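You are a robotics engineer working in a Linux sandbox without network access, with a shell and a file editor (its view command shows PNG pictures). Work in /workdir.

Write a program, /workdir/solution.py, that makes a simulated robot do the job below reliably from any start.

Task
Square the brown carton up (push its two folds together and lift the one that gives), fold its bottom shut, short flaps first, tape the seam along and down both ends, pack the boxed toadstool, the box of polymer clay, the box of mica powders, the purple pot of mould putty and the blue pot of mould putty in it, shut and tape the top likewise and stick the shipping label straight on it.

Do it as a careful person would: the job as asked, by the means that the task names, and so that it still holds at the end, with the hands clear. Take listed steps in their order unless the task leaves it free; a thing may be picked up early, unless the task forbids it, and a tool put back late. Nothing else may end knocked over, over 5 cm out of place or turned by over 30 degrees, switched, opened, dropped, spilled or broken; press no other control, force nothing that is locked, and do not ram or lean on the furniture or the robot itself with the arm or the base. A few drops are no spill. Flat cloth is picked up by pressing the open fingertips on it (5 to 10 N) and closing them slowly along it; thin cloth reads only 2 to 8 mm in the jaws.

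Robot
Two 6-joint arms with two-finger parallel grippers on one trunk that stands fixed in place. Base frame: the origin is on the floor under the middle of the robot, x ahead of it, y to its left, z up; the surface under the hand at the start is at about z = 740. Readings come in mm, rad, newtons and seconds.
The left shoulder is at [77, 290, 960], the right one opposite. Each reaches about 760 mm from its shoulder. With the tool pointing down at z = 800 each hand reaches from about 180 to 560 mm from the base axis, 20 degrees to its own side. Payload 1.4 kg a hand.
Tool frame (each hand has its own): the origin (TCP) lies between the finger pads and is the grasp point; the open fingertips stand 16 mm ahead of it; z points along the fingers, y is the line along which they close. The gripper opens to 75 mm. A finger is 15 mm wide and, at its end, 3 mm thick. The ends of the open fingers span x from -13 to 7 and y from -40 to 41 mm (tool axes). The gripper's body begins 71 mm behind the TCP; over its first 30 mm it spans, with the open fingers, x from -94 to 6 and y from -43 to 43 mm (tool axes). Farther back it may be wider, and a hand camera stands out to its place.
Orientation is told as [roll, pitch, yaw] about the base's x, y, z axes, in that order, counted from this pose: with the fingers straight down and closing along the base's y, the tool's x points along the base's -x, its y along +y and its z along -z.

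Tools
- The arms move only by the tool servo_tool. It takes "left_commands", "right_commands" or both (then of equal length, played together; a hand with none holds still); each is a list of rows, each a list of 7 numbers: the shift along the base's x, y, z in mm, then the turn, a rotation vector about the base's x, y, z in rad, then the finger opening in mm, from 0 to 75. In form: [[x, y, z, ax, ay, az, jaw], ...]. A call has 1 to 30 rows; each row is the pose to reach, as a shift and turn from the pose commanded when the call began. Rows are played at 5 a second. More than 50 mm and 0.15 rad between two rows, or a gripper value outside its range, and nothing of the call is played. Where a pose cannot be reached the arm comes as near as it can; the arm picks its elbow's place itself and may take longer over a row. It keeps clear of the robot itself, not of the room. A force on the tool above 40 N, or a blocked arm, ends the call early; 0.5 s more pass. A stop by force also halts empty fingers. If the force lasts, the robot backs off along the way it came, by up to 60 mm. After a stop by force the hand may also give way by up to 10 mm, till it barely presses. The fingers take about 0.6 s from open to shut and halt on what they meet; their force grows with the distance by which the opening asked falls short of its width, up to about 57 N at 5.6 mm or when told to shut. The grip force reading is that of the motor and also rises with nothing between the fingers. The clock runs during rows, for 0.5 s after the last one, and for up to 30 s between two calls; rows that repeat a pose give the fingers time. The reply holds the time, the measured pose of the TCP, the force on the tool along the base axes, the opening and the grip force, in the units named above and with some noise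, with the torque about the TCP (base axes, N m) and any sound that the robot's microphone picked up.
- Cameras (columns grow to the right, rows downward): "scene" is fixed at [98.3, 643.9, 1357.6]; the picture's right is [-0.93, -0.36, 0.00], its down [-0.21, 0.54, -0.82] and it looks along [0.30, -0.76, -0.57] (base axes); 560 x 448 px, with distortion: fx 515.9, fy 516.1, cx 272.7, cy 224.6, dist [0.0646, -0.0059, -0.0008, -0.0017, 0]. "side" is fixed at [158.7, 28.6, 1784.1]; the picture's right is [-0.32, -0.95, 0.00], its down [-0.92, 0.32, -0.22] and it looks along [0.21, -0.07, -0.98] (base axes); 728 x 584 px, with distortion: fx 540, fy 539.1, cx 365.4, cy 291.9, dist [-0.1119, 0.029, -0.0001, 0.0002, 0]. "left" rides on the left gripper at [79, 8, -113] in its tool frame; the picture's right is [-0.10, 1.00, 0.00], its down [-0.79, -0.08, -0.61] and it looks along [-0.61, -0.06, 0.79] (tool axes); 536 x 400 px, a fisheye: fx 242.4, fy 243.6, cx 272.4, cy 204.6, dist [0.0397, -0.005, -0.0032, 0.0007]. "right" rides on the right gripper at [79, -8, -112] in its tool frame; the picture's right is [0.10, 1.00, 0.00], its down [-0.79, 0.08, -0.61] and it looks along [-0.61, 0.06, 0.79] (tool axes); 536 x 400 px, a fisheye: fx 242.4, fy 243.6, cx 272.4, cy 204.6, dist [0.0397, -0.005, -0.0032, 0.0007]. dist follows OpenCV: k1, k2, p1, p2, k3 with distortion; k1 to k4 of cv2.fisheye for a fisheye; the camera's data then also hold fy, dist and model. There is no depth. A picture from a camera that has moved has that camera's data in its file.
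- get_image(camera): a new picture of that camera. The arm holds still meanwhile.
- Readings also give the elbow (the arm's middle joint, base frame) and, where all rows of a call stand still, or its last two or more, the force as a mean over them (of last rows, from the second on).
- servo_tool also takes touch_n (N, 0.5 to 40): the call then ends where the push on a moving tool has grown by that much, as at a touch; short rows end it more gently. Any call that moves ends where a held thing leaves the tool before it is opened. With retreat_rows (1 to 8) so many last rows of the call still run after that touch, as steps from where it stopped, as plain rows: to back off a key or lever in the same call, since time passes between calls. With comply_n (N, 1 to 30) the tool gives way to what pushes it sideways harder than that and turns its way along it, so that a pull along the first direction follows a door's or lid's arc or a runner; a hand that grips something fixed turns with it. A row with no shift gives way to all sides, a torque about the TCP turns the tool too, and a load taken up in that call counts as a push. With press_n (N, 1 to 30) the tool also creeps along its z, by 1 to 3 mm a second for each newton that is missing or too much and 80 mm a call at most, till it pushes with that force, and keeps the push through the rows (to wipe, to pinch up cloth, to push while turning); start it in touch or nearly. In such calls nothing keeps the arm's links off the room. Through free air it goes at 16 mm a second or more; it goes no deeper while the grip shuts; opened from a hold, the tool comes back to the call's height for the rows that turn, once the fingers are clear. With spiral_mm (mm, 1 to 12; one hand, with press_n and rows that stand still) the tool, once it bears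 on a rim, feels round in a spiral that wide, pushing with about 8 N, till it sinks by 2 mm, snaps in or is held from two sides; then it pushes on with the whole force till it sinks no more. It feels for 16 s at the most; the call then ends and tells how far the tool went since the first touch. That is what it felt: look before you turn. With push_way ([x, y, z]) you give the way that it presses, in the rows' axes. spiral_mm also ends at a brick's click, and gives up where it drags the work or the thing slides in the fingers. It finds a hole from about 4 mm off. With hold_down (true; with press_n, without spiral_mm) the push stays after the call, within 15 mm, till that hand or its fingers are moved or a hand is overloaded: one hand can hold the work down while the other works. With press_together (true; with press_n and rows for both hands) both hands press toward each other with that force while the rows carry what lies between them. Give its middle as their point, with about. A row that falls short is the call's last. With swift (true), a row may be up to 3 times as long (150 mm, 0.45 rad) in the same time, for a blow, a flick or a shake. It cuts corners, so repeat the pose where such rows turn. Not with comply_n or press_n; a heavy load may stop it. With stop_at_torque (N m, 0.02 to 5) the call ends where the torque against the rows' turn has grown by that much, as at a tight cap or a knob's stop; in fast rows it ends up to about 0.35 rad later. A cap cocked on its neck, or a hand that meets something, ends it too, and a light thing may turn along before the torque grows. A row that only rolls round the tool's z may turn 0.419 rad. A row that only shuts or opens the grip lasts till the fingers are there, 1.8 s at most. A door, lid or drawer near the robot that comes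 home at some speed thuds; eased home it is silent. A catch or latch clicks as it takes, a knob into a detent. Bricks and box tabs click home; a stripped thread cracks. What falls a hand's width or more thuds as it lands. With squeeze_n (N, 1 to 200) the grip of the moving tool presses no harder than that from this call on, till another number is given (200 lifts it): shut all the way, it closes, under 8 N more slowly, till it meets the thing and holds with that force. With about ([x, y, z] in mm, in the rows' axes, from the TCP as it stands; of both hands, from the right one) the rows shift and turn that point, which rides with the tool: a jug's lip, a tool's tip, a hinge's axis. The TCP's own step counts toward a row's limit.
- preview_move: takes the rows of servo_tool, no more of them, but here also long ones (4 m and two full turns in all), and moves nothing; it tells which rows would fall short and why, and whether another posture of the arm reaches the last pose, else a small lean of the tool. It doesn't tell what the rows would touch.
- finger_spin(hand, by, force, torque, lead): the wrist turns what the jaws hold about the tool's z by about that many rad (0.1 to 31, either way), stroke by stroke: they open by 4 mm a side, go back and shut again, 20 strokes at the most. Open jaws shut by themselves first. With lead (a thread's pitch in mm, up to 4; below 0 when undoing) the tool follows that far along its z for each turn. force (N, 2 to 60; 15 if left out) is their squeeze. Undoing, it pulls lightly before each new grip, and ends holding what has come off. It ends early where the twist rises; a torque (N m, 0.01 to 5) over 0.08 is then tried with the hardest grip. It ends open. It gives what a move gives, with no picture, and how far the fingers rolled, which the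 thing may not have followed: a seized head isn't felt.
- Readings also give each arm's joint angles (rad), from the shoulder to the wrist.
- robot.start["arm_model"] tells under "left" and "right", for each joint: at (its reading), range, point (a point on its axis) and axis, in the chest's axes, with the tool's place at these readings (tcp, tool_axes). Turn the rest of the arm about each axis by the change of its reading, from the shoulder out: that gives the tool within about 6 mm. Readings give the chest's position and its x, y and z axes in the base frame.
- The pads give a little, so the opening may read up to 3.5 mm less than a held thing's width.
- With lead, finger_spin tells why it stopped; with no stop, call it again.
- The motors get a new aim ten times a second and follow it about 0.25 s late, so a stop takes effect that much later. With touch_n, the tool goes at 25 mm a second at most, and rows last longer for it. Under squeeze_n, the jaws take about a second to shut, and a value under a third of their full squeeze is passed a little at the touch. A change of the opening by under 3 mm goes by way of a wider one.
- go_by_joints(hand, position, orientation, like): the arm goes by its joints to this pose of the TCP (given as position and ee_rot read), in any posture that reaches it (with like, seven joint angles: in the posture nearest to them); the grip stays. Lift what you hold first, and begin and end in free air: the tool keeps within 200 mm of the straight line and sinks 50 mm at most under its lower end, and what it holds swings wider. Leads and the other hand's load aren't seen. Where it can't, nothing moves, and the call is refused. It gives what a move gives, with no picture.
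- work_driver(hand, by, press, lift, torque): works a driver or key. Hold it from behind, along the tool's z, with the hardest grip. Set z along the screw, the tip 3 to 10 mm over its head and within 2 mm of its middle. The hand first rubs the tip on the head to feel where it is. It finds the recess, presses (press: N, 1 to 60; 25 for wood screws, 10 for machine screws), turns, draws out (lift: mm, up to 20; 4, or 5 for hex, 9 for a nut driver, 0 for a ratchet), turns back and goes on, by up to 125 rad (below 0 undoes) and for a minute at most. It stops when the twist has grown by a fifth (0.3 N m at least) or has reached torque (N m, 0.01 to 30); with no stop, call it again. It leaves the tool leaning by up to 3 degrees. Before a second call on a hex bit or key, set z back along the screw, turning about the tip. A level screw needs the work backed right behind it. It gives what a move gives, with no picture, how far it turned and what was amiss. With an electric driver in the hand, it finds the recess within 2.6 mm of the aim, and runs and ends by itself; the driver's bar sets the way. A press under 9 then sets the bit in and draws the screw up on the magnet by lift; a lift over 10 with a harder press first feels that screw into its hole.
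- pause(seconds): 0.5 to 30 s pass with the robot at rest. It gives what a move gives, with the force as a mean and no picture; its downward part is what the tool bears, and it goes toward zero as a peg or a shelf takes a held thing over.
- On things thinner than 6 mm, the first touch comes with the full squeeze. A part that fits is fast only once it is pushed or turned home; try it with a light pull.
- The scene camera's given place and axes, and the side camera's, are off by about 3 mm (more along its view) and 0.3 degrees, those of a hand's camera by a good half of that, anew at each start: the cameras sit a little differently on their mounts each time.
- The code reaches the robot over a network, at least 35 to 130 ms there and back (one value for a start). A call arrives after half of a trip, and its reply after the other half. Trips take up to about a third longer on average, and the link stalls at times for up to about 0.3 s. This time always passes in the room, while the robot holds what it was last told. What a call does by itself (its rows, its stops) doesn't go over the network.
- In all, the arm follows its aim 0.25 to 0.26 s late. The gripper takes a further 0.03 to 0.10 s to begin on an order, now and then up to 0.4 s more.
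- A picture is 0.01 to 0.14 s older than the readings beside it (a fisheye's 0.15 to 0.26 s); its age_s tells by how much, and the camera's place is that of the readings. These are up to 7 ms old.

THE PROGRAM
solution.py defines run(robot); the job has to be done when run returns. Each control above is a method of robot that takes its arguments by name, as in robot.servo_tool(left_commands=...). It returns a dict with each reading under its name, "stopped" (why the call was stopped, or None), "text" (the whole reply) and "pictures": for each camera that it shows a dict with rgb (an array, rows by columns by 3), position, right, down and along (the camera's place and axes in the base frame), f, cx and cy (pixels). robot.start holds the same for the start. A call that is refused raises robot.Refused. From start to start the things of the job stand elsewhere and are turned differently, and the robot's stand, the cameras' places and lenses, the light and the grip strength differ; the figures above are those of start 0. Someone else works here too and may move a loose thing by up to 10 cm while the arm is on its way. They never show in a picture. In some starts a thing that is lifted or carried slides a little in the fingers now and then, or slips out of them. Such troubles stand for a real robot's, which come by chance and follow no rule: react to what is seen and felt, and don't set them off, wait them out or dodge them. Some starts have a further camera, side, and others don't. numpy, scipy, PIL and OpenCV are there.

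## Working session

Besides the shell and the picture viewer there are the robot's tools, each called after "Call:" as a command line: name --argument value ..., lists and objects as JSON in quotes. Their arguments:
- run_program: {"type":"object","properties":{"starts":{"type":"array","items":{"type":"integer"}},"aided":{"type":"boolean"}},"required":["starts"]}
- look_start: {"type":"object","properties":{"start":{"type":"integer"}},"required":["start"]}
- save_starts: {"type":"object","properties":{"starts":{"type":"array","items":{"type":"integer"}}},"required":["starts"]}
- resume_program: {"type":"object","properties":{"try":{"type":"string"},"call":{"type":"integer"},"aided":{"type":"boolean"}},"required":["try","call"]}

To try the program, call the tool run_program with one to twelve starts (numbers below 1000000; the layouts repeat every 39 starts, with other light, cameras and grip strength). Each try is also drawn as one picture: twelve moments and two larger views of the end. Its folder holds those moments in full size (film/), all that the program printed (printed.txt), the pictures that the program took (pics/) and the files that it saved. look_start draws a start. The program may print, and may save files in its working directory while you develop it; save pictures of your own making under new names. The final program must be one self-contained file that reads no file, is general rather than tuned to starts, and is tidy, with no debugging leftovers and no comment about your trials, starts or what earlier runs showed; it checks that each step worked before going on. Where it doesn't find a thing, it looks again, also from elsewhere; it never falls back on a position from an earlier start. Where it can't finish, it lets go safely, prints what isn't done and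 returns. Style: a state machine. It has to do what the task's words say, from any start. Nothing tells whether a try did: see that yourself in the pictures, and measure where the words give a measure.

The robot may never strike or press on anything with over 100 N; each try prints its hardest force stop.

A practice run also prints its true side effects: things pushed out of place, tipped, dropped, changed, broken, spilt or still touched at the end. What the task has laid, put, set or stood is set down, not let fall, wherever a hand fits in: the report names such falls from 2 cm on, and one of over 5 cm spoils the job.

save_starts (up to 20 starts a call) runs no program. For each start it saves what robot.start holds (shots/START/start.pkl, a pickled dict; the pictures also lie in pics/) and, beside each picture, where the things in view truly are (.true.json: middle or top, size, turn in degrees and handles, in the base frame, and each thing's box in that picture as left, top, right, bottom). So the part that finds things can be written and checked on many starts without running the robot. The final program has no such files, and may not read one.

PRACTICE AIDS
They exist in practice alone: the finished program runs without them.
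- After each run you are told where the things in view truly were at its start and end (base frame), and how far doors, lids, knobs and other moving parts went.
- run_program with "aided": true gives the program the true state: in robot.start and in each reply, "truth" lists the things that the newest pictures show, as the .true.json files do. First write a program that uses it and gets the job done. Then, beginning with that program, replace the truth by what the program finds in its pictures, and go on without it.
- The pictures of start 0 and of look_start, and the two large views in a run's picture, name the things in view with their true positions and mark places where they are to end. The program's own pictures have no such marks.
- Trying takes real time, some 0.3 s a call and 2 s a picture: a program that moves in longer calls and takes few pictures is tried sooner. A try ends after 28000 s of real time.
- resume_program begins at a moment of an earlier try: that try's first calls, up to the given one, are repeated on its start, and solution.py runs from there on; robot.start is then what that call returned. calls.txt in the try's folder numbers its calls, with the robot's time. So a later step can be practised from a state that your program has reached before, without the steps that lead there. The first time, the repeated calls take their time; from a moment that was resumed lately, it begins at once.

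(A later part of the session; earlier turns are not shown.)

```bash
cd /workdir && cat src/40_eyes.py
```

```text
# ---------------------------------------------------------------- seeing

# Typical tints: the logarithms of red and of blue over green, in light that gives the table the first teal.
TINTS = {DARK: [(0, 0), (0.03, -0.07), (-0.08, 0.06)], TEAL: [(-0.2, -0.04), (-0.15, -0.05)],
         BROWN: [(0.13, -0.23), (0.18, -0.3), (0.26, -0.42)], ORANGE: [(0.35, -0.7), (0.4, -0.62), (0.48, -0.9)],
         YELLOW: [(0.19, -1), (0.13, -0.7), (0.08, -0.5)], RED: [(0.8, -0.15), (0.45, -0.08)],
         GREEN: [(-0.5, -0.45), (-0.3, -0.28)], BLUE: [(-0.55, 0.4), (-0.3, 0.27)], PURPLE: [(0.32, 0.55), (0.17, 0.3)]}
Matches = namedtuple("Matches", "index pixels normals due")


def sample(image, pixels, outside=0):
    """An image's values at pixels (rows, columns, 2)."""
    way = cv2.INTER_NEAREST if image.dtype == np.uint8 else cv2.INTER_LINEAR
    return cv2.remap(image, pixels.astype(np.float32), None, way, borderValue=outside)


class Camera:
    """A camera's lens and mount. error corrects the mount (mm, rad) and, for a hand's camera, its arm."""

    def __init__(self, name, picture, arm=None):
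        self.name, self.arm = name, arm
        self.f, self.centre = vec(picture["f"], picture.get("fy", picture["f"])), vec(picture["cx"], picture["cy"])
        self.dist = np.r_[picture.get("dist", []), np.zeros(5)][:5]
        self.fisheye = picture.get("model") == "fisheye"
        self.light = vec(0, 0, 4.6)
        p = vec(*picture["position"])
        R = Rotation.from_matrix(np.column_stack([picture[k] for k in ("right", "down", "along")])).as_matrix()
        if arm:
            tcp, axes = arm.read_pose
            self.mount = axes.T @ (p - tcp), axes.T @ R
            self.spread = np.repeat((1.5, 0.003, 0.025, 0.045, 8, 0.012), (3, 3, 3, 3, 3, 2))
            self.jitter = np.repeat((0.2, 0.0003, 0.001, 0.0015, 1e-6, 1e-6), (3, 3, 3, 3, 3, 2))
        else:
            self.mount = p, R
            self.spread, self.jitter = np.repeat((3, 0.005), 3), np.repeat((0.2, 0.0003), 3)
        self.error = np.zeros(len(self.spread))
        self.shape = picture["rgb"].shape[1::-1]
        self.grid = self.rays(np.mgrid[1.5:self.shape[0]:4, 1.5:self.shape[1]:4].T)

    def place(self, q, error):
        """The camera's place and axes for joint angles without their offsets."""
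        p, R = self.mount
        p, R = p + R @ error[:3], R @ rot(error[3:6])
        if self.arm:
            tcp, axes = self.arm.nominal.moved(error[12:]).forward(q + error[6:12])[:2]
            return tcp + axes @ p, axes @ R
        return p, R

    def pixels(self, points):
        """Where points of the camera's frame appear; far outside the picture for what the lens cannot see."""
        k, r = self.dist, norm(points[..., :2])[..., None] + 1e-9
        angle = np.arctan2(r, points[..., 2:])
        if self.fisheye:
            flat = points[..., :2] / r * angle * np.polyval(np.r_[k[3::-1], 1], angle ** 2)
        else:
            flat = points[..., :2] / r * np.tan(np.minimum(angle, 1))
            square = (flat ** 2).sum(-1, keepdims=True)
            flat = flat * (np.polyval((k[4], k[1], k[0], 1), square) + 2 * flat @ k[3:1:-1, None]) + square * k[3:1:-1]
        return np.where(angle < (1.4 if self.fisheye else 0.95), flat * self.f + self.centre, -1e4)

    def rays(self, pixels):
        flat = ((pixels - self.centre) / self.f).reshape(-1, 1, 2)
        if self.fisheye:
            flat = cv2.fisheye.undistortPoints(flat, LEVEL, self.dist[:4])
        else:
            flat = cv2.undistortPoints(flat, LEVEL, self.dist)
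        return unit(np.insert(flat.reshape(pixels.shape), 2, 1, -1))


class View:
    """One picture, sorted into colours, and the place that it was taken from."""

    def __init__(self, camera, rgb, q, balls):
        self.camera, self.q, self.slip = camera, q, np.zeros(len(camera.error))
        self.settle()
        self.rgb = cv2.GaussianBlur(np.float32(rgb), (0, 0), 0.8) + 8
        red, green, blue = np.moveaxis(np.log(self.rgb), -1, 0)
        tint = np.dstack([red - green, blue - green, (red + green + blue) / 3])
        table = tint[(norm(tint[..., :2] - camera.light[:2] - TINTS[TEAL][0]) < 0.1) & (tint[..., 2] > 3.9)]
        if len(table) > 3000:
            camera.light = np.median(table, 0) - (*TINTS[TEAL][0], 0)
        red, blue, bright = np.moveaxis(tint - np.float32(camera.light), -1, 0)
        self.colours = np.uint8(np.argmin([np.min([(red - r) ** 2 + (blue - b) ** 2 for r, b in tints], 0)
                                           for tints in TINTS.values()], 0))
        self.colours[(self.colours == DARK) & (bright > -0.15)] = WHITE
        centres, radii = (balls[0] - self.p) @ self.R, balls[1] + 8
        apart = norm(centres) > radii + 25
        arms = (camera.grid @ centres[apart].T > np.sqrt(norm(centres[apart]) ** 2 - radii[apart] ** 2)).any(-1)
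        arms, rim = (cv2.resize(np.uint8(mask), camera.shape) > 0 for mask in (arms, camera.grid[..., 2] < 0.5))
        arms = cv2.erode(np.uint8(arms & np.isin(self.colours, (DARK, WHITE))), np.ones((3, 3)))
        self.colours[rim | (cv2.dilate(arms, np.ones((7, 7))) > 0)] = UNSEEN

    def settle(self):
        self.p, self.R = self.camera.place(self.q, self.camera.error + self.slip)

    def pixels(self, points):
        return self.camera.pixels((points - self.p) @ self.R)

    def colours_at(self, points):
        return sample(self.colours, self.pixels(points.reshape(-1, *points.shape[-2:])), UNSEEN).reshape(points.shape[:-1])

    def sway(self):
        """How each of the camera's errors shifts and turns it."""
        error = self.camera.error + self.slip
        moved = [self.camera.place(self.q, error + step) for step in 1e-4 * np.eye(len(error))]
        return 1e4 * np.array([np.r_[p - self.p, (R @ self.R.T)[(2, 0, 1), (1, 2, 0)]] for p, R in moved]).T

    def cast(self, rays, solids):
        """The colour that each ray should meet, and how far away."""
        depths = np.array([solid.entry(self.p, rays) for solid in solids] + [np.full(len(rays), 1e5)])
        return np.array([solid.colour for solid in solids] + [UNSEEN])[depths.argmin(0)], depths.min(0)

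    def match(self, points, tangents, colours, solids, reach):
        """Finds the picture's edges within so many pixels of where points on the edges of solids should appear."""
        pixels = self.pixels(points)
        along = self.pixels(points + tangents) - pixels
        index = np.flatnonzero((self.colours_at(points) != UNSEEN) & (norm(along) > 0.15)
                               & (self.cast(unit(points - self.p), solids)[1] > norm(points - self.p) - 1))
        if not len(index):
            return Matches(index, pixels[index], pixels[index], 0)
        pixels, along, own = pixels[index], unit(along[index]), colours[index]
        normals = along[:, ::-1] * (1, -1)
        (back, back_depth), (front, front_depth) = (self.cast(self.camera.rays(pixels + s * normals) @ self.R.T, solids)
                                                    for s in (-0.3, 0.3))
        normals[front == own] *= -1
        outer = np.where(front == own, back, front)
        border = (back == own) != (front == own)
        steps = np.arange(-reach - 4, reach + 5)
        line = pixels[:, None] + steps[:, None] * normals[:, None]
        seen = sample(self.colours, line, UNSEEN)
        profile = sum(sample(self.rgb, line + s * along[:, None]) for s in (-1.5, 0, 1.5)) / 3
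        slope = norm(np.gradient(profile, axis=1))[:, 3:-3]
        inside = (seen[:, :-6] == own[:, None]) | (seen[:, 1:-5] == own[:, None])
        beyond = seen[:, 6:]
        fits = inside & (beyond != own[:, None]) & (beyond != UNSEEN)
        worth = fits * np.sqrt(slope) * (1 + (beyond == outer[:, None])) / (1 + (steps[3:-3] / reach) ** 2 / 2)
        peak = (slope * (abs(steps[3:-3] - steps[3 + worth.argmax(1), None]) <= 2)).argmax(1)
        weights = slope * (abs(steps[3:-3] - steps[3 + peak, None]) <= 2)
        weights = np.maximum(weights - 0.5 * weights.max(1, keepdims=True), 1e-9)
        found = pixels + normals * (weights @ steps[3:-3] / weights.sum(1))[:, None]
        good = border & (worth.max(1) > 1.3) & (abs(steps[3 + peak]) <= reach)
        return Matches(index[good], found[good], normals[good], (border & (good | (outer != UNSEEN))).sum())


def search(thing, views, reach, turns, allowed=None):
    """The place within reach, and the turn, at which a thing's colours agree best with the pictures."""
    step, turned = 4.0, [replace(thing, heading=thing.heading + angle) for angle in turns]
    corners = np.concatenate([solid.corners() for solid in thing.looks()]) - (thing.x, thing.y, 0)
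    size, (low, high) = int(norm(corners[:, :2]).max() / step) + 4, np.percentile(corners[:, 2], (0, 100))
    near, wide = (np.insert(step * np.mgrid[-n:n + 1, -n:n + 1].T + (thing.x, thing.y), 2, 0, -1)
                  for n in (size, size + int(reach / step)))
    scores = 0
    for level in np.linspace(high - 1, low + 1, min(4, 1 + int((high - low) / 20))):
        seen = np.array([view.colours_at(wide + level * Z) for view in views])
        for colour in {solid.colour for solid in thing.looks()}:
            votes = np.full(UNSEEN + 1, -1, np.float32)
            votes[[DARK, WHITE, UNSEEN, colour]] = -0.2, -0.1, 0, 1
            evidence, masks = np.float32((votes[seen].sum(0) - 0.3) / ((seen != UNSEEN).sum(0) + 1)), []
            for pose in turned:
                own = np.float32(gaps(near + level * Z, 0, [solid for solid in pose.looks() if solid.colour == colour]) < 3)
                masks.append(own - 0.5 * (cv2.dilate(own, np.ones((7, 7))) - cv2.dilate(own, np.ones((3, 3)))))
            scores = scores + np.array([cv2.matchTemplate(evidence, mask, cv2.TM_CCORR) for mask in masks])
    places = wide[size:-size, size:-size]
    if allowed:
        scores[:, ~allowed(places)] = -np.inf
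    k, i, j = np.unravel_index(scores.argmax(), scores.shape)
    return replace(turned[k], x=places[i, j, 0], y=places[i, j, 1])


def edges_of(things):
    solids = [solid for thing in things for solid in thing.looks()]
    edges = [solid.edges() for solid in solids]
    return *all_of(edges), np.repeat([solid.colour for solid in solids], [len(points) for points, _ in edges])


def fit(things, views, scenery=(), reaches=(10, 6, 3, 2), calibrate=False, **spreads):
    """Lays the edges of things on those in the pictures. spreads tell which fields may change, and by about how much.

    Gives the things, and for each picture how many edge points were found and how many should have been."""
    free = [(i, name, spread) for i in range(len(things))
            for name, spread in {"x": 30, "y": 30, "heading": 15, **spreads}.items()]
    cameras = list(dict.fromkeys(view.camera for view in views)) if calibrate else []
    scales = [vec(*[spread for *_, spread in free])] + [c.spread for c in cameras] + [view.camera.jitter for view in views]
    cuts = np.cumsum([0] + [len(scale) for scale in scales])
    columns = {owner: slice(a, b) for owner, a, b in zip([None, *cameras, *views], cuts, cuts[1:])}
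    values = np.concatenate([np.zeros(len(free))] + [c.error for c in cameras] + [view.slip for view in views])

    def changed(change):
        result = list(things)
        for (i, name, _), amount in zip(free, change):
            result[i] = replace(result[i], **{name: getattr(things[i], name) + amount})
        return result

    for reach in reaches:
        edges = edges_of(changed(values))
        solids = [solid for thing in (*changed(values), *scenery) for solid in thing.looks()]
        matches = [view.match(*edges, solids, reach) for view in views]
        motion = np.dstack([edges_of(changed(values[:len(free)] + step))[0] - edges[0] for step in 0.01 * np.eye(len(free))])
        rows, misses = [], []
        for view, (index, pixels, normals, _) in zip(views, matches):
            points, row = edges[0][index], np.zeros((len(index), len(values)))
            slopes = ((view.pixels(points + LEVEL[:, None]) - view.pixels(points)) * normals).sum(-1).T
            row[:, columns[None]] = 100 * np.einsum("ni,nik->nk", slopes, motion[index])
            row[:, columns[view]] = -np.hstack([slopes, np.cross(points - view.p, slopes)]) @ view.sway()
            if calibrate:
                row[:, columns[view.camera]] = row[:, columns[view]]
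            rows.append(row)
            misses.append(((pixels - view.pixels(points)) * normals).sum(-1))
        A, miss, prior, step = np.vstack(rows), np.concatenate(misses), np.concatenate(scales) ** -2.0, 0 * values
        for tolerance in np.geomspace(reach, 0.7, 6):
            weights = 0.3 / (1 + ((miss - A @ step) / tolerance) ** 2)
            step = np.linalg.solve(A.T * weights @ A + np.diag(prior), A.T @ (weights * miss) - prior * values)
        values = values + step
        for camera in cameras:
            camera.error = values[columns[camera]]
        for view in views:
            view.slip = values[columns[view]]
            view.settle()
    return changed(values), np.array([((abs(miss - row @ step) < 1.5).sum(), match.due)
                                      for miss, row, match in zip(misses, rows, matches)])


def locate(thing, views, scenery=(), **spreads):
    """The thing as the pictures show it, if they show it about where it is expected."""
    (thing,), support = fit([thing], views, scenery, **spreads)
    found, due = support.sum(0)
    SUPPORT[:] = found, due  # DEBUG
    return thing if found > max(12, 0.45 * due) else None


class Eyes:
    """All cameras."""

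    def __init__(self, rig):
        self.rig = rig
        self.cameras = {name: Camera(name, picture, getattr(rig, name, None))
                        for name, picture in rig.robot.start["pictures"].items()}

    def look(self, *arms, fixed=True):
        """New pictures from the cameras of these arms, and from the fixed ones."""
        self.rig.wait(0.5)
        balls = all_of(arm.balls(arm.true_angles()) for arm in self.rig.arms)
        return [View(camera, self.rig.robot.get_image(camera=name)["pictures"][name]["rgb"],
                     camera.arm and camera.arm.true_angles() - camera.arm.offset, balls)
                for name, camera in self.cameras.items() if (camera.arm in arms if camera.arm else fixed)]

    def vantages(self, arm, target, nearest, farthest):
        """For each of ANY_WAY a place of the hand from which its camera sees a point over the fingers, and the camera's."""
        p, R = self.cameras[arm.side].mount
        random = np.random.default_rng(0)
        rays = unit(random.uniform((-0.45, -0.55, 1), (0.45, -0.4, 1), (len(ANY_WAY), 3))) @ R.T
        eyes = target - random.uniform(nearest, farthest, (len(rays), 1)) * np.einsum("nij,nj->ni", ANY_WAY, rays)
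        return eyes + ANY_WAY @ (arm.point - p), eyes
```

```bash
cd /workdir && sed -n 1,300p src/50_job.py
```

```text
# ---------------------------------------------------------------- the job

# How a hand holds an item: its lean (degrees) about the line of closing, and how far along the item from its middle.
HOLDS = np.array([(lean, shift) for lean in range(-15, 51, 5) for shift in (0, 0.15, 0.3)])
Transfer = namedtuple("Transfer", "score arm take put")


def likeness(choices, R):
    """1 for the same orientation, 0 for a quarter turn away."""
    return (np.einsum("nij,ij->n", choices, R) - 1) / 2


def tour(start, postures, count):
    """So many postures that differ most from each other, in an order that makes a short way."""
    chosen = [start]
    for _ in range(count):
        chosen.append(postures[norm((postures[:, None] - chosen) / (postures.std(0) + 1e-6)).min(1).argmax()])
    q = chosen.pop(0)
    while chosen:
        q = chosen.pop(norm(chosen - q).argmin())
        yield q


def pushing(force):
    """A waypoint that only changes the push."""
    return None, None, None, force


def jaws(width):
    """Waypoints that give the fingers time to reach an opening."""
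    return [(None, None, width)] * 5


class Job:
    """The state machine. Each state is a method that returns the next one."""

    def __init__(self, robot):
        self.rig = Rig(robot)
        self.left, self.right = self.rig.arms
        self.eyes = Eyes(self.rig)
        self.table = self.leaflet = self.printer = self.carton = self.gun = self.gun_home = self.grip = None
        self.items, self.packed, self.slots = [], [], None

    # ------------------------------------------------------------ planning

    def things(self, but=None):
        """What stands on the table besides the carton."""
        return [thing for thing in (self.leaflet, self.printer, self.grip is None and self.gun, *self.items)
                if thing and thing is not but]

    def around(self, but=None):
        return [block for thing in self.things(but) for block in thing.blocks()]

    def room(self, but=None):
        """What the arms keep clear of, the carton excepted."""
        return TRUNK + (self.table.blocks() if self.slots else UNEXPLORED) + self.around(but)

    def choose(self, arm, points, choices, jaw, avoid=(), touched=(), others=None, turns=np.eye(3), liking=0, but=None):
        """The tool orientation that leaves most room along a stroke."""
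        score = arm.rate(np.reshape(points, (-1, 3)), turns @ choices[:, None], jaw, self.room(but) + list(avoid),
                         touched, others)
        best = (score + liking).argmax()
        rated(arm, score[best], choices[best])  # DEBUG
        if score[best] < -5:
            raise Trouble(f"the {arm.side} hand finds no posture for its work")
        return choices[best]

    def go(self, arm, p, R, jaw, speed=220):
        self.rig.go(arm, p, R, jaw, self.room() + (self.carton.blocks() if self.carton else []), speed)

    def vantages(self, arm, target, nearest, farthest):
        """Poses of a hand that have room and show a point from above, and the camera's place for each."""
        arm.steer(TIP)
        points, eyes = self.eyes.vantages(arm, target, nearest, farthest)
        able = np.flatnonzero(unit(eyes - target)[:, 2] > 0.55)
        blocks = self.room() + (self.carton.blocks() if self.carton else [])
        score = arm.rate(points[able, None], ANY_WAY[able, None], 75, blocks, (), self.rig.other(arm).balls())
        able = able[score > np.clip(0.7 * score.max(), 0, 0.4)]
        if not len(able):
            raise Trouble(f"the {arm.side} camera finds no place to look from")
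        return points[able], ANY_WAY[able], eyes[able]

    def stand_back(self, *arms, target=None, swing=0):
        """Takes hands out of the way, to where their cameras see the carton or another point."""
        target = np.round((self.carton.middle if target is None else target) / 60) * 60
        for arm in sorted(arms, key=lambda arm: -arm.sign * arm.p[1]):
            points, axes, eyes = self.vantages(arm, target, 360, 460)
            cost = norm(eyes - target - turn(Z, -arm.sign * swing) @ vec(-40, 300 * arm.sign, 290))
            best = (cost + 60 * norm(arm.angles(points, axes)[:, 4:] - (math.pi / 2, 0))).argmin()
            if norm(arm.p - points[best]) > 1:
                self.go(arm, points[best], axes[best], 75)

    def site(self):
        """A free place for the standing carton that both arms reach, with its length toward the left shoulder."""
        x, y = np.mgrid[240:580:10, -340:40:10].reshape(2, -1)
        c = np.column_stack([x, y, np.full(x.shape, TABLE + 20)])
        to_left, to_right = ((arm.base - c) * vec(1, 1, 0) for arm in self.rig.arms)
        t = unit(to_left)
        a, b = np.mgrid[-1:1:7j, -1:1:7j].reshape(2, -1, 1, 1)
        outline = c + a * 110 * t + b * 92 * np.cross(t, Z)
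        free = gaps(outline, 0, self.around()).min(0)
        inside = self.table.margin(outline).min(0)
        cost = (np.hypot(norm(to_left) - 545, 0.5 * (norm(to_right) - 420))
                + 3 * np.maximum(35 - free, 0) + 10 * np.maximum(15 - free, 0) + 10 * np.maximum(12 - inside, 0))
        best = cost.argmin()
        return dict(x=x[best], y=y[best], heading=bearing(t[best]))

    # ------------------------------------------------------------ looking

    def survey(self):
        """Finds everything, and learns from pictures in many postures where the hands truly are."""
        arms = self.rig.arms
        views = []
        for ahead, aside, lean in ((330, 250, 8), (300, 400, 28)):
            for arm in arms:
                self.go(arm, vec(ahead, arm.sign * aside - 60, 1010), turn(Y, -lean) @ DOWN, 75)
            views += self.eyes.look(*arms)
        table = search(Table(250, 280), views, 200, (0,))
        flat = search(Flat(420, -150, 90), views, 280, range(-30, 31, 4), lambda p: table.margin(p) > 60)
        self.leaflet = Leaflet(*table.at(vec(470, -260, 0))[:2], level=TABLE + 30)
        for arm in arms:
            home = arm.p, arm.R
            postures = arm.angles(*self.vantages(arm, flat.at(arm.sign * 110 * X), 240, 400)[:2])
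            for q in tour(arm.aim, postures, 8):
                self.go(arm, *arm.pose(q), 75, speed=300)
                views += self.eyes.look(arm, fixed=False)
            self.go(arm, *home, 75, speed=300)
        (table, flat), support = fit([table, flat], views, reaches=(30, 20, 12, 6, 3, 2), calibrate=True)

        def on_table(points):
            return table.margin(points) > 10

        things = [search(thing, views, reach, turns, on_table) for thing, reach, turns in (
            (Leaflet(*table.at(vec(505, -260, 0))[:2]), 70, (0,)), (Printer(600, -350), 280, range(-60, 61, 6)),
            (Gun(420, -400), 280, range(-60, 61, 6)),
            *[(replace(item, x=480, y=100), 300, (0,) if item.round else range(0, 180, 10)) for item in GOODS])]
        things = fit(things, views, [table, flat])[0]
        things = fit([table, flat, *things], views, reaches=(3, 2), calibrate=True)[0]
        for arm in arms:
            arm.calibrate(self.eyes.cameras[arm.side].error[6:])
        self.table, self.carton, self.leaflet, self.printer, self.gun, *self.items = things
        self.gun_home, self.slots = self.gun, self.plan_slots()
        surveyed(self, views, support)  # DEBUG
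        return self.ready_gun

    def see(self, thing, *arms):
        """Where a thing is in new pictures, if they show it about where it is expected."""
        scenery = [other for other in (self.table, self.carton, *self.things(), *self.packed) if other.name != thing.name]
        return locate(thing, self.eyes.look(*arms), scenery)

    def find(self, thing):
        self.stand_back(*self.rig.arms, target=thing.middle)
        found = self.see(thing, *self.rig.arms)
        if not found:
            raise Trouble(f"the {thing.name} is not to be seen")
        return found

    def confirm(self, thing, *arms):
        """A last look at a thing before a hand touches it."""
        found = self.see(thing, *arms)
        if not found or norm(found.origin - thing.origin) > 12:
            raise Trouble(f"the {thing.name} has moved")
        return found

    def inspect(self):
        """Looks at the carton, and tells from its condition what comes next."""
        carton = self.carton = self.find(self.carton)
        if isinstance(carton, Flat):
            return self.square
        if carton.roll in (LYING, ON_ITS_BACK):
            return self.stand_up
        if min(carton.far, carton.near) > 80:
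            return self.turn_over if carton.roll == BOTTOM_UP else self.label
        if carton.roll == UPRIGHT and self.items:
            return self.pack if self.packed or max(getattr(carton, k) for k in SIDES) < -4 else self.flare_flaps
        return self.fold_short_flap if min(carton.left, carton.right) < 66 else self.fold_long_flaps

    # ------------------------------------------------------------ the carton

    def square(self):
        """Pushes the two folds together, lifts the right one, and bends the walls past square so that they stay.

        The carton only gives if each fold is pushed at the height of its crease. So one finger of each hand stands on
        the table, and the jaws are opened till the tip of the other one is at that height."""
        flat, left, right, move = self.carton, self.left, self.right, self.rig.move
        t = turn(Z, flat.heading) @ X
        n = np.cross(t, Z)
        c, shift = vec(flat.x, flat.y, TABLE), -45 * t

        def fold(angle):
            return c - (30 + 150 * cos(angle)) * t + (3.5 + 150 * sin(angle)) * Z

        stop = c + 187 * t + 3.5 * Z
        leans = np.mgrid[20:36:5, 0:41:5].reshape(2, -1).T
        for arm, height, stroke in ((left, 3.5, [stop + 6 * Z, stop + shift + 15 * Z]),
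                                    (right, 9, [fold(2) + 6 * Z - 8 * t, fold(60), fold(90), fold(135) + shift])):
            ahead = -arm.sign * t
            choices = np.array([turn(t, -back) @ tool_axes(ahead * sin(out) - Z * cos(out), x=0.25 * ahead * (back > 0) - n)
                                for out, back in leans])
            R = self.choose(arm, stroke, choices, 0, liking=(leans[:, 0] - leans[:, 1]) / 100)
            jaw = max(0, height / abs(R[2, 1]) - 6)
            arm.steer(vec(5 if R[2, 0] < -0.02 else -3, -arm.sign * (jaw / 2 + 3), 16))
            self.go(arm, stroke[0] + 50 * Z, R, jaw)
        move({left: [(stop + 8 * Z,)], right: [(fold(2) - 8 * t + 8 * Z,)]})
        move({left: [(stop - 2 * Z, None, None, -6 * Z), pushing(-6 * Z - 4 * t)],
              right: [(fold(2) - 8 * t, None, None, -3.5 * Z), (fold(2) + 7 * t, None, None, 8 * t - 3.5 * Z)]}, speed=15)
        snap(self, "push")  # DEBUG
        c = c + right.pose()[0] - fold(2)
        for steps in (((10, 8), (12, 22), (14, 22), (22, 13), (35, 7), (50, 5)), ((63, 4), (77, 3), (90, 3))):
            move({left: [pushing(-6 * Z - 0.85 * force * t) for _, force in steps],
                  right: [(fold(a), None, None, force * t - a / 30 * Z) for a, force in steps]}, speed=40)
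            snap(self, "up")  # DEBUG
        move({left: [(stop + 15 * Z, None, None, -2 * t), (stop + shift + 15 * Z, None, None, -5 * t), pushing(NO_PUSH)],
              right: [(), (right.p + shift,)]}, speed=40)
        move({left: [(left.p + 20 * t + 50 * Z,), (left.p + 130 * t + 150 * Z,)]})
        move({right: [(fold(a) + shift, None, None, 2 * t - 3 * Z) for a in range(99, 136, 9)]}, speed=60)
        snap(self, "over")  # DEBUG
        move({right: [(fold(a) + shift, None, None, NO_PUSH) for a in range(120, 79, -10)]
              + [(fold(80) + shift + 40 * Z - 20 * t,)]}, speed=80)
        self.carton = replace(flat, x=c[0] + shift[0], y=c[1] + shift[1]).opened(80)
        return self.inspect

    def lifts(self, poses):
        """How high the carton has to be raised in each pose to clear what stands around."""
        around = self.around()
        for pose in poses:
            corners = np.concatenate([wall.corners() for wall in pose.walls()])
            points = (corners[:, None] + corners) / 2
            yield next((h for h in range(14, 70, 8) if gaps(points + h * Z, 0, around).min() > 12), 70) * Z

    def stand_up(self):
        """Pinches the upper flap of the end that faces the robot and swings the carton onto its other end."""
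        start, arm, move = self.carton, self.left, self.rig.move
        goal = replace(start, roll=start.roll + 90, **self.site())
        poses, bends = start.on_the_way(goal, 7), np.linspace(30, 10, 7)
        turns = np.array([pose.axes @ turn(X, bend) for pose, bend in zip(poses, bends)])
        turns = turns @ turns[0].T
        pinch = np.array([pose.on_flap(FAR, -bend, 60)[0] + 15 * pose.axes[:, 0] for pose, bend in zip(poses, bends)])
        carried = pinch + list(self.lifts(poses))
        first, normal = start.on_flap(FAR, start.far - 8, 60)[0] + 15 * start.axes[:, 0], start.on_flap(FAR, -30, 0)[1]
        choices = closing_along(normal, 3)
        self.stand_back(self.right)
        arm.steer(PAD)
        R = self.choose(arm, [first, *carried[2:5:2], pinch[-1]], choices[choices[:, :, 2] @ start.up < -0.35], 20,
                        turns=turns[::2])
        self.go(arm, first + 45 * start.up + 10 * Z, R, 60)
        move({arm: [(first,), (pinch[0], None, 20)] + jaws(0)}, speed=40)
        snap(self, "pinched")  # DEBUG
        move({arm: [(p, B @ R) for p, B in zip(carried, turns)]}, speed=70)
        snap(self, "carried")  # DEBUG
        move({arm: [(pinch[-1] - 4 * Z,), ()] + jaws(50)
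              + [(pinch[-1] + 50 * Z,)]}, speed=40)
        self.carton = goal
        return self.inspect

    def pinch_flap(self, arm, k):
        """Takes hold of a long flap's upper edge, leaning away from the other hand."""
        carton = self.carton
        p, normal = carton.on_flap(k, -13, 60)
        own_side, choices = arm.sign * carton.axes[:, 0], closing_along(normal, 3)
        p, choices = p + 60 * own_side, choices[choices[:, 2, 2] < -0.5]
        arm.steer(PAD)
        R = self.choose(arm, [p, p + 45 * Z], choices, 20, [carton.flap(LEFT), carton.flap(RIGHT)],
                        liking=-choices[:, :, 2] @ own_side)
        self.go(arm, p + 45 * Z, R, 55)
        self.rig.move({arm: [(p,), ()] + jaws(0)}, speed=50)

    def fold_short_flap(self):
        """Bends a short flap in so far that it stays nearly level, while the other hand holds the near flap."""
        carton = self.carton
        arm, holder, k = (self.right, self.left, RIGHT) if carton.right < 66 else (self.left, self.right, LEFT)
        self.stand_back(arm)
        self.pinch_flap(holder, NEAR)

        def tip(angle):
            bent = carton.sheared(np.interp(angle, (0, 30), (carton.corner, 89)), NEAR).with_flap(k, angle)
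            p, normal = bent.on_flap(k, angle, 60 - max(angle, 0) / 25, 6)
            aside = np.interp(angle, (40, 100), (55 if max(carton.left, carton.right) < 50 else 20, 0))
            return p - aside * bent.across, -normal * np.interp(angle, (0, 20, 136), (0, 2, 5)), bent

        axes = []
        for angle in (136, 75, 30, 0):
            p, _, bent = tip(angle)
            axes.insert(0, self.choose(arm, p, ANY_WAY, 0, (), bent.looks(), holder.balls(),
                                       liking=2 * likeness(ANY_WAY, axes[0]) if axes else 0))
        angles = np.linspace(min(getattr(carton, k), 40) - 22, 136, 14)
        axes = Slerp((angles[0], 55, 100, 136), Rotation.from_matrix(axes))(angles).as_matrix()
        path = [(tip(a)[0], R, None, tip(a)[1]) for a, R in zip(angles, axes)]
        self.go(arm, *path[0][:2], 0)
        self.rig.move({arm: path, holder: [pushing(push * vec(-0.7, -0.7, 0) - 2 * Z) for *_, push in path]}, speed=50)
        snap(self, "bent")  # DEBUG
        self.rig.move({arm: [(p, R, None, NO_PUSH) for p, R, *_ in path[:5:-1]], holder: [pushing(NO_PUSH)]}, speed=70)
        self.carton = tip(76)[2]
        self.stand_back(arm)
        self.rig.move({holder: jaws(50) + [(holder.p + 45 * Z,)]})
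        return self.inspect

    def fold_long_flaps(self):
        """Shuts the long flaps over the short ones; ends with the left hand holding both down."""
        carton, left, right, move = self.carton, self.left, self.right, self.rig.move
```

```bash
cd /workdir && sed -n 300,600p src/50_job.py
```

```text
        carton, left, right, move = self.carton, self.left, self.right, self.rig.move
        top, t, n = carton.frame()

        self.stand_back(left)
        right.steer(TIP)
        between = top - 32 * carton.across - 13 * Z
        R = self.choose(right, [between, between + 45 * Z], closing_along(carton.side(LEFT)[1], 3), 75,
                        [carton.flap(FAR, a) for a in (0, 20, 40)] + [carton.flap(NEAR)])
        self.go(right, between + 45 * Z, R, 75)
        move({right: [(between, None, None, -3 * Z)]}, speed=40)
        snap(self, "pressed")  # DEBUG

        angles = np.linspace(carton.far, 60, 5)
        left.steer(PAD)
        corner = np.array([carton.on_flap(FAR, a, 62)[0] + 93 * t for a in angles])
        turns = np.array([turn(-t, a) for a in angles])
        choices = closing_along(n, 5)
        R = self.choose(left, corner, choices, 6, [carton.flap(NEAR, a) for a in (0, 20, 40, 60)], carton.body(),
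                        right.balls(), turns, -0.5 * choices[:, :, 2] @ t)
        self.go(left, corner[0] - 45 * turns[0] @ R[:, 2], turns[0] @ R, 45)
        move({left: [(corner[0],), ()] + jaws(0)}, speed=50)
        move({left: [(corner[i], turns[i] @ R, None, -(i + 1) * Z) for i in range(1, 5)]}, speed=50)
        move({right: [(between + 45 * Z - 10 * n, None, None, NO_PUSH)]})
        snap(self, "far")  # DEBUG

        self.carton = replace(carton, left=88, right=88, far=60)
        hinge = carton.on_flap(FAR, 0, 0)[0]
        left.steer(PAD + left.R.T @ (hinge - left.p))
        plough = ((-112, 58, 0, 0), (-95, 58, 3, 1), (-80, 56, 6, 2), (-60, 53, 6, 3), (-35, 48, 5, 4), (-22, 30, 4, 6),
                  (-20, 15, 2, 8), (-20, 3, 0, 10))
        way = [(top + out * n + up * Z, None, None, ahead * n - down * Z) for out, up, ahead, down in plough]
        choices = np.array([tool_axes(-Z + lean * n, x=-n) for lean in (0.2, 0.3, 0.4, 0.5)])
        self.go(right, way[0][0], self.choose(right, [w[0] for w in way], choices, 0, liking=-choices[:, :, 2] @ n), 0)
        move({right: way[1:], left: [pushing(-4 * Z - ahead * n) for _, _, ahead, _ in plough[1:]]}, speed=50)
        snap(self, "near")  # DEBUG
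        left.steer(PAD)
        eased = carton.on_flap(FAR, 35, 62)[0] + 93 * t
        move({right: [pushing(-13 * Z)], left: [(eased, turn(-t, 35) @ R, None, NO_PUSH), *jaws(20), (eased + 40 * t,)]},
             speed=50)

        self.carton = replace(carton, left=90, right=90, far=34, near=90)
        left.steer(TIP)
        angles = (25, 45, 60, 75, 90)
        way = [carton.on_flap(FAR, a, 66 - a / 8, 5) for a in angles]
        points = np.array([p for p, _ in way]) - 24 * n + 65 * t
        choices = closing_along(n)
        R = self.choose(left, points, choices, 45, (), carton.body(), right.balls(), liking=-choices[:, 2, 2])
        self.go(left, points[0] + 25 * Z, R, 45)
        move({left: [(p, None, None, -normal * (a - 25) / 10) for p, (_, normal), a in zip(points, way, angles)]}, speed=50)
        move({left: [pushing(-9.5 * Z)], right: [pushing(NO_PUSH), (right.p + 40 * Z - 50 * n - 40 * t,)]})
        self.carton = replace(carton, left=90, right=90, far=90, near=90)
        self.stand_back(right)
        self.carton = self.confirm(self.carton, right)
        return self.tape

    # ------------------------------------------------------------ the tape gun

    def take_gun(self, grip):
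        """Grips the handle; grip gives the tool's axes in the gun's frame."""
        arm, gun = self.right, self.gun
        arm.steer(TIP)
        self.go(arm, gun.at(Gun.GRIP) + 70 * Z, gun.axes @ grip, 65)
        gun = self.gun = self.confirm(gun, arm)
        self.rig.move({arm: [(gun.at(Gun.GRIP), gun.axes @ grip), ()] + jaws(0)}, speed=60)
        self.grip = grip
        balls = np.column_stack([TIP + (Gun.BALLS[:, :3] - Gun.GRIP) @ grip, Gun.BALLS[:, 3]])
        arm.load = Load(0.45, TIP + (Gun.WEIGHT - Gun.GRIP) @ grip, balls)
        self.rig.move({arm: [(arm.p + 25 * Z,)]}, speed=50)

    def see_gun_in_hand(self):
        """Measures how the gun has settled in the fingers, and steers its roller."""
        arm = self.right
        p, R = arm.pose()
        axes = R @ self.grip.T
        x, y, level = p - axes @ Gun.ROLLER
        gun = locate(Gun(x, y, 0, level, posture=axes), self.eyes.look(arm), level=5, pitch=5, roll=5, x=5, y=5, heading=5)
        if not gun:
            raise Trouble("the tape gun has slipped")
        p, R = arm.pose()
        print("  gun in hand", gun.at(Gun.ROLLER) - p, np.degrees(rotvec(axes.T @ gun.axes)))  # DEBUG
        self.grip = gun.axes.T @ R
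        arm.steer(arm.point + (gun.at(Gun.ROLLER) - p) @ R)

    def lay_gun(self, gun):
        arm = self.right
        arm.steer(TIP)
        if arm.p[2] > TABLE + 60:
            self.go(arm, gun.at(Gun.GRIP) + 70 * Z, gun.axes @ self.grip, 0, speed=150)
        self.rig.move({arm: [(gun.at(Gun.GRIP) + 25 * Z, gun.axes @ self.grip), (gun.at(Gun.GRIP),)]}, speed=60)
        arm.load, self.grip, self.gun = Load(), None, gun
        self.rig.move({arm: [(), ()] + jaws(65) + [(arm.p + 80 * Z,)]})
        self.gun = self.see(gun, arm) or self.find(gun)

    def ready_gun(self):
        """Lays the gun out of the way, turned so that the wrist can take it as taping needs."""
        arm, flat = self.right, self.carton
        arm.steer(TIP)
        places = [Gun(*self.table.at(vec(ahead, -aside, 0))[:2], heading)
                  for ahead in range(80, 320, 20) for aside in (785, 810) for heading in range(0, 91, 5)]
        balls, axes = np.array([gun.at(Gun.BALLS[:, :3]) for gun in places]), np.array([gun.axes for gun in places])
        strokes = np.array([gun.at(Gun.GRIP + np.outer((0, 70), Z)) for gun in places])
        score = np.min([gaps(balls, Gun.BALLS[:, 3], self.around(self.gun) + flat.blocks()).min(-1) / 50,
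                        *[arm.rate(strokes, axes[:, None] @ grip, 65, TRUNK + self.around(self.gun)) / 0.6
                          for grip in (PLAIN_GRIP, TAPING_GRIP)]], 0)
        best = (np.minimum(score, 1) - norm(balls - self.gun.at(Gun.BALLS[:, :3])).mean(-1) / 1000).argmax()
        print("  park %.2f" % score[best], show(self.gun), show(places[best]))  # DEBUG
        self.take_gun(PLAIN_GRIP)
        self.lay_gun(places[best])
        return self.inspect

    def tape(self):
        """Rolls one strip up one end, along the seam and down the other end, while the left hand steadies the carton."""
        carton, left, right, move = self.carton, self.left, self.right, self.rig.move
        top, t, n = carton.frame()
        self.take_gun(TAPING_GRIP)
        move({right: [(right.p + 70 * Z,)]})
        right.steer(TIP + (Gun.ROLLER - Gun.GRIP) @ self.grip)

        def roller(along, up, ahead=0.0, down=0.0):
            tilt = np.interp(along, (-60, 95), (85, 38))
            nose = -t * cos(tilt) - Z * sin(tilt)
            axes = np.column_stack([nose, np.cross(nose, n), -n])
            return top + along * t + up * Z, axes @ self.grip, None, ahead * t - down * Z

        def roll(*steps, speed=30):
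            move({right: [roller(*step) for step in steps], left: [pushing(-9.5 * Z - 0.4 * step[2] * t) for step in steps]}, speed)
            snap(self, "roll")  # DEBUG
            if norm(right.pose()[0] - right.p) > 25:
                raise Trouble("the tape gun is held up")

        middle, choices = top + 10 * t + 5 * Z, closing_along(n, 3)
        R = self.choose(left, middle, choices, 45, (), carton.body(), liking=-choices[:, 2, 2])
        move({left: [(middle, R)]}, speed=40)
        self.go(right, *roller(-150, -60)[:2], 0, speed=150)
        self.see_gun_in_hand()
        roll((-140, -62, 0), (-120, -62, 0), (-117, -62, 5), (-117, -62, 5), (-117, -6, 5, -0.7), (-115, 4, 3, -0.5),
             (-108, 11, 1.3), (-98, 12, 0.7, 1.5), (-90, 13, 0.7, 6), (-60, 13, 0.7, 6))
        move({left: [pushing(NO_PUSH), (left.p + 30 * Z + 20 * t,)]})
        passing = [right.balls(right.angles(*roller(along, 13)[:2])) for along in range(-60, 125, 20)]
        beside = top + 50 * t + 58 * n + 5 * Z
        R = self.choose(left, beside, ANY_WAY, 0, (), carton.body(), all_of(passing), liking=-0.5 * ANY_WAY[:, 2, 2])
        self.go(left, beside + 25 * Z, R, 0)
        move({left: [(beside,), pushing(-9.5 * Z)]}, speed=50)
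        roll((10, 13, 0.6, 6), (85, 12, 0.5, 6), speed=40)
        roll((100, 11, 0.5, 4), (108, 10, 0.3, 2), (115, 6, -0.5, 1.3), (118, -3, -2, 1), (118, -12, -5, 0.7), (118, -62, -5, 0.7))
        move({right: [roller(124, -62), roller(175, -35)], left: [pushing(-9.5 * Z)]}, speed=60)
        move({left: [pushing(NO_PUSH), (left.p + 40 * Z + 30 * n,)], right: [(), roller(175, 50)]})
        self.lay_gun(self.gun)
        return self.inspect

    def turn_over(self):
        """Takes the carton between two fingertips, below its middle, and rolls it over till it hangs bottom down."""
        start, move = self.carton, self.rig.move
        goal = Carton(roll=UPRIGHT, corner=start.corner, **self.site())
        _, t, n = start.frame()
        foot = start.middle - 127 * Z

        def both(p, along=t, force=4.5):
            return {arm: [(p + arm.sign * 112 * along, None, None, -arm.sign * force * along)] for arm in self.rig.arms}

        for arm in self.rig.arms:
            out = arm.sign * t
            arm.steer(TIP)
            beyond = Block(BROWN, foot + 20 * n, (217, 300, 560), turn(Z, start.heading))
            R = self.choose(arm, [foot + 112 * out + p for p in (85 * Z, 150 * Z + 53 * n)], ANY_WAY, 0, (), [beyond],
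                            liking=-0.6 * ANY_WAY[:, 2, 2])
            self.go(arm, foot + 135 * out + 85 * Z, R, 0)
        move(both(foot + 85 * Z, force=0), speed=30)
        move(both(foot + 85 * Z), speed=30)
        for a in (10, 20, 30):
            move(both(foot + 77 * n + turn(t, a) @ (85 * Z - 77 * n)), speed=50)
        snap(self, "rolled")  # DEBUG
        move(both(foot + 53 * n + 150 * Z), speed=30)
        snap(self, "lifted")  # DEBUG
        move(both(goal.middle + 85 * Z, goal.axes[:, 0]), speed=50)
        snap(self, "back")  # DEBUG
        move(both(goal.middle + 40 * Z, goal.axes[:, 0]), speed=30)
        move({arm: [pushing(NO_PUSH), (arm.p + 30 * arm.sign * goal.axes[:, 0],)] for arm in self.rig.arms}, speed=40)
        self.carton = goal
        return self.inspect

    # ------------------------------------------------------------ packing

    def flare_flaps(self):
        """Pulls opposite flaps apart, which makes room for a hand between them."""
        for pair in ((FAR, NEAR), (LEFT, RIGHT)):
            carton, paths, others = self.carton, {}, None
            self.stand_back(self.left)
            for arm, k in zip((self.right, self.left), pair[::-1]):
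                arm.steer(TIP)
                aside = 35 * arm.sign * carton.axes[:, 0] * (k in (FAR, NEAR))
                (first, _), (touch, _), (last, out) = (carton.on_flap(k, a, 56, -7) for a in (getattr(carton, k) + 18, getattr(carton, k), -30))
                stroke = np.array([first + 35 * Z, first, last]) + aside
                R = self.choose(arm, stroke, ANY_WAY, 0, (), carton.with_flap(k, -45).looks(), others, liking=-ANY_WAY[:, 2, 2])
                others = all_of(arm.balls(arm.angles(p, R), 0) for p in stroke)
                self.go(arm, stroke[0], R, 0)
                paths[arm] = [(stroke[1],), (touch + aside,), (stroke[2], None, None, 4 * out), (), (),
                              (stroke[1], None, None, NO_PUSH), (stroke[0],)]
            self.rig.move(paths, speed=40)
            self.carton = carton.with_flap(pair[0], -14).with_flap(pair[1], -14)
        self.carton = self.find(self.carton)
        return self.pack

    def plan_slots(self):
        """Places along and across the carton, in the order of packing."""
        clay, toadstool, mica = sorted((item for item in self.items if not item.round), key=lambda item: item.size[0])
        pots = sorted((item for item in self.items if item.round), key=lambda item: norm(item.top - self.right.base))
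        return {clay.name: (-66, 33), toadstool.name: (-61, -32), mica.name: (45, -26),
                pots[0].name: (70, 34), pots[1].name: (5, 35)}

    def grips(self, arm, item, taking, but=None):
        """For each of HOLDS on an item, the best pose of a hand and its rating."""
        inside = item.level > TABLE
        blocks = self.carton.looks() + ([b for thing in self.packed for b in thing.blocks()] if inside else self.room(but))
        offs = (0,) if item.round else (-14, -7, 0, 7, 14) if taking else (-4, 0, 4)
        yaws = [a + b for a in (0, 180) for b in ((0,) if not item.round else range(-20, 21, 5) if inside else range(0, 180, 15))]
        yaw, off, side = np.radians([(item.heading + a, b, c) for a in yaws for b in offs for c in (-15, -8, 0, 8, 15)]).T
        axes = about(2, yaw + off) @ about(0, side) @ about(1, -np.radians(HOLDS[:, :1])) @ DOWN
        points = item.top - 10 * Z + HOLDS[:, 1:, None] * (0 if item.round else item.size[0]) * about(2, yaw)[:, :, 0]
        strokes = points.reshape(-1, 1, 3) + np.outer((0, 35, 70, 110) if inside else (0, 55), Z)
        score = arm.rate(strokes, axes.reshape(-1, 1, 3, 3), item.size[1] + (7 if inside else 20), blocks).reshape(len(HOLDS), -1)
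        score = np.minimum(score + 0.2 * inside, 0.9) - (0.3 if inside else 1) * abs(side) - abs(off)
        best = np.arange(len(HOLDS)), score.argmax(1)
        return score[best], list(zip(points[best], axes[best]))

    def transfer_plan(self, arm, takes, puts):
        """The best pair of grips to take an item and to set it down; it may be tilted a little in between."""
        tilt, shift = np.moveaxis(abs(HOLDS[:, None] - HOLDS), -1, 0)
        score = (np.minimum.outer(takes[0], puts[0]) + 0.2 * np.add.outer(takes[0], puts[0])) / 1.4 - (tilt / 22) ** 2 - 50 * shift
        i, j = np.unravel_index(score.argmax(), score.shape)
        return Transfer(score[i, j], arm, takes[1][i], puts[1][j])

    def free_spots(self, item, arm):
        """Free places on the table for an item, the handiest for an arm first."""
        x, y = np.mgrid[200:640:15, -380:380:15].reshape(2, -1)
        spots = np.column_stack([x, y, np.full(x.shape, TABLE + 20)])
        free = gaps(spots, 0, self.around(item) + self.carton.blocks())
        good = (free > item.size[0] / 2 + 30) & (self.table.margin(spots) > 45)
        spots, cost = spots[good], (abs(norm((spots - arm.base)[:, :2]) - 400) - 2 * np.minimum(free, 110))[good]
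        cost += 3 * np.maximum(norm((spots - self.rig.other(arm).base)[:, :2]) - 580, 0)
        for _ in range(8):
            if len(spots):
                spot = spots[cost.argmin()]
                spots, cost = (part[norm(spots - spot) > 50] for part in (spots, cost))
                for a in (0,) if item.round else (0, -45, 45, 90):
                    yield replace(item, x=spot[0], y=spot[1], heading=bearing(spot - arm.base) + a)

    def way_in(self, item, slot):
        """Where to put an item next and how: into its slot, or else where a hand can take it anew for that."""
        arms = self.rig.arms
        takes, puts = ({arm: self.grips(arm, thing, thing is item, item) for arm in arms} for thing in (item, slot))
        best = max((self.transfer_plan(arm, takes[arm], puts[arm]) for arm in arms), key=lambda plan: plan.score)
        packer, goal, worth = max(arms, key=lambda arm: puts[arm][0].max()), slot, best.score + 0.25
        for spot in self.free_spots(item, packer):
            if worth > min(0.55, puts[packer][0].max()):
                break
            second = self.transfer_plan(packer, self.grips(packer, spot, True, item), puts[packer])
            for arm in arms:
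                if min(second.score, takes[arm][0].max()) > worth:
                    first = self.transfer_plan(arm, takes[arm], self.grips(arm, spot, False, item))
                    if min(first.score, second.score) > worth:
                        best, goal, worth = first, spot, min(first.score, second.score)
        if worth < -0.5:
            raise Trouble(f"no grip takes the {item.name} into the carton")
        return best, goal

    def pack(self):
        carton, move = self.carton, self.rig.move
        item = next(item for name in self.slots for item in self.items if item.name == name)
        (along, across), (top, t, n) = self.slots[item.name], carton.frame()
        x, y, _ = top + along * t + across * n
        plan, goal = self.way_in(item, replace(item, x=x, y=y, heading=carton.heading, level=TABLE + 8))
        arm, (take, take_axes), (put, put_axes) = plan.arm, plan.take, plan.put
        print(item.name, arm.side, "%.2f" % plan.score, goal.top, take_axes[:, 2], put_axes[:, 2])  # DEBUG
        self.stand_back(self.rig.other(arm))
        arm.steer(PAD)
        self.go(arm, take + 55 * Z, take_axes, min(75, item.size[1] + 24))
        take = take + self.confirm(item, arm).top - item.top
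        move({arm: [(take,), ()] + jaws(0)}, speed=50)
        arm.load = Load(0.1, PAD, [(*PAD + take_axes.T @ (item.top - 15 * Z - take), item.size[0] / 2)])
        self.items.remove(item)
        move({arm: [(take + 55 * Z,)]}, speed=70)
        above = [(put + height * Z, put_axes) for height in ((195, 110, 50) if goal.level > TABLE else (55,))]
        self.go(arm, *above[0], 0, speed=150)
        move({arm: above}, speed=70)
        move({arm: [(put,), ()]}, speed=35)
        snap(self, "put", (arm.side,))  # DEBUG
        arm.load = Load()
        move({arm: jaws(item.size[1] + 9) + [(put + 30 * Z,)]}, speed=35)
        move({arm: above[::-1]})
        (self.packed if goal.level > TABLE else self.items).append(self.see(goal, arm) or goal)
        return self.inspect

    def label(self):
        return None


PLAIN_GRIP = turn(Y, -10) @ DOWN
TAPING_GRIP = turn(Y, -15) @ turn(Z, 180) @ DOWN
```

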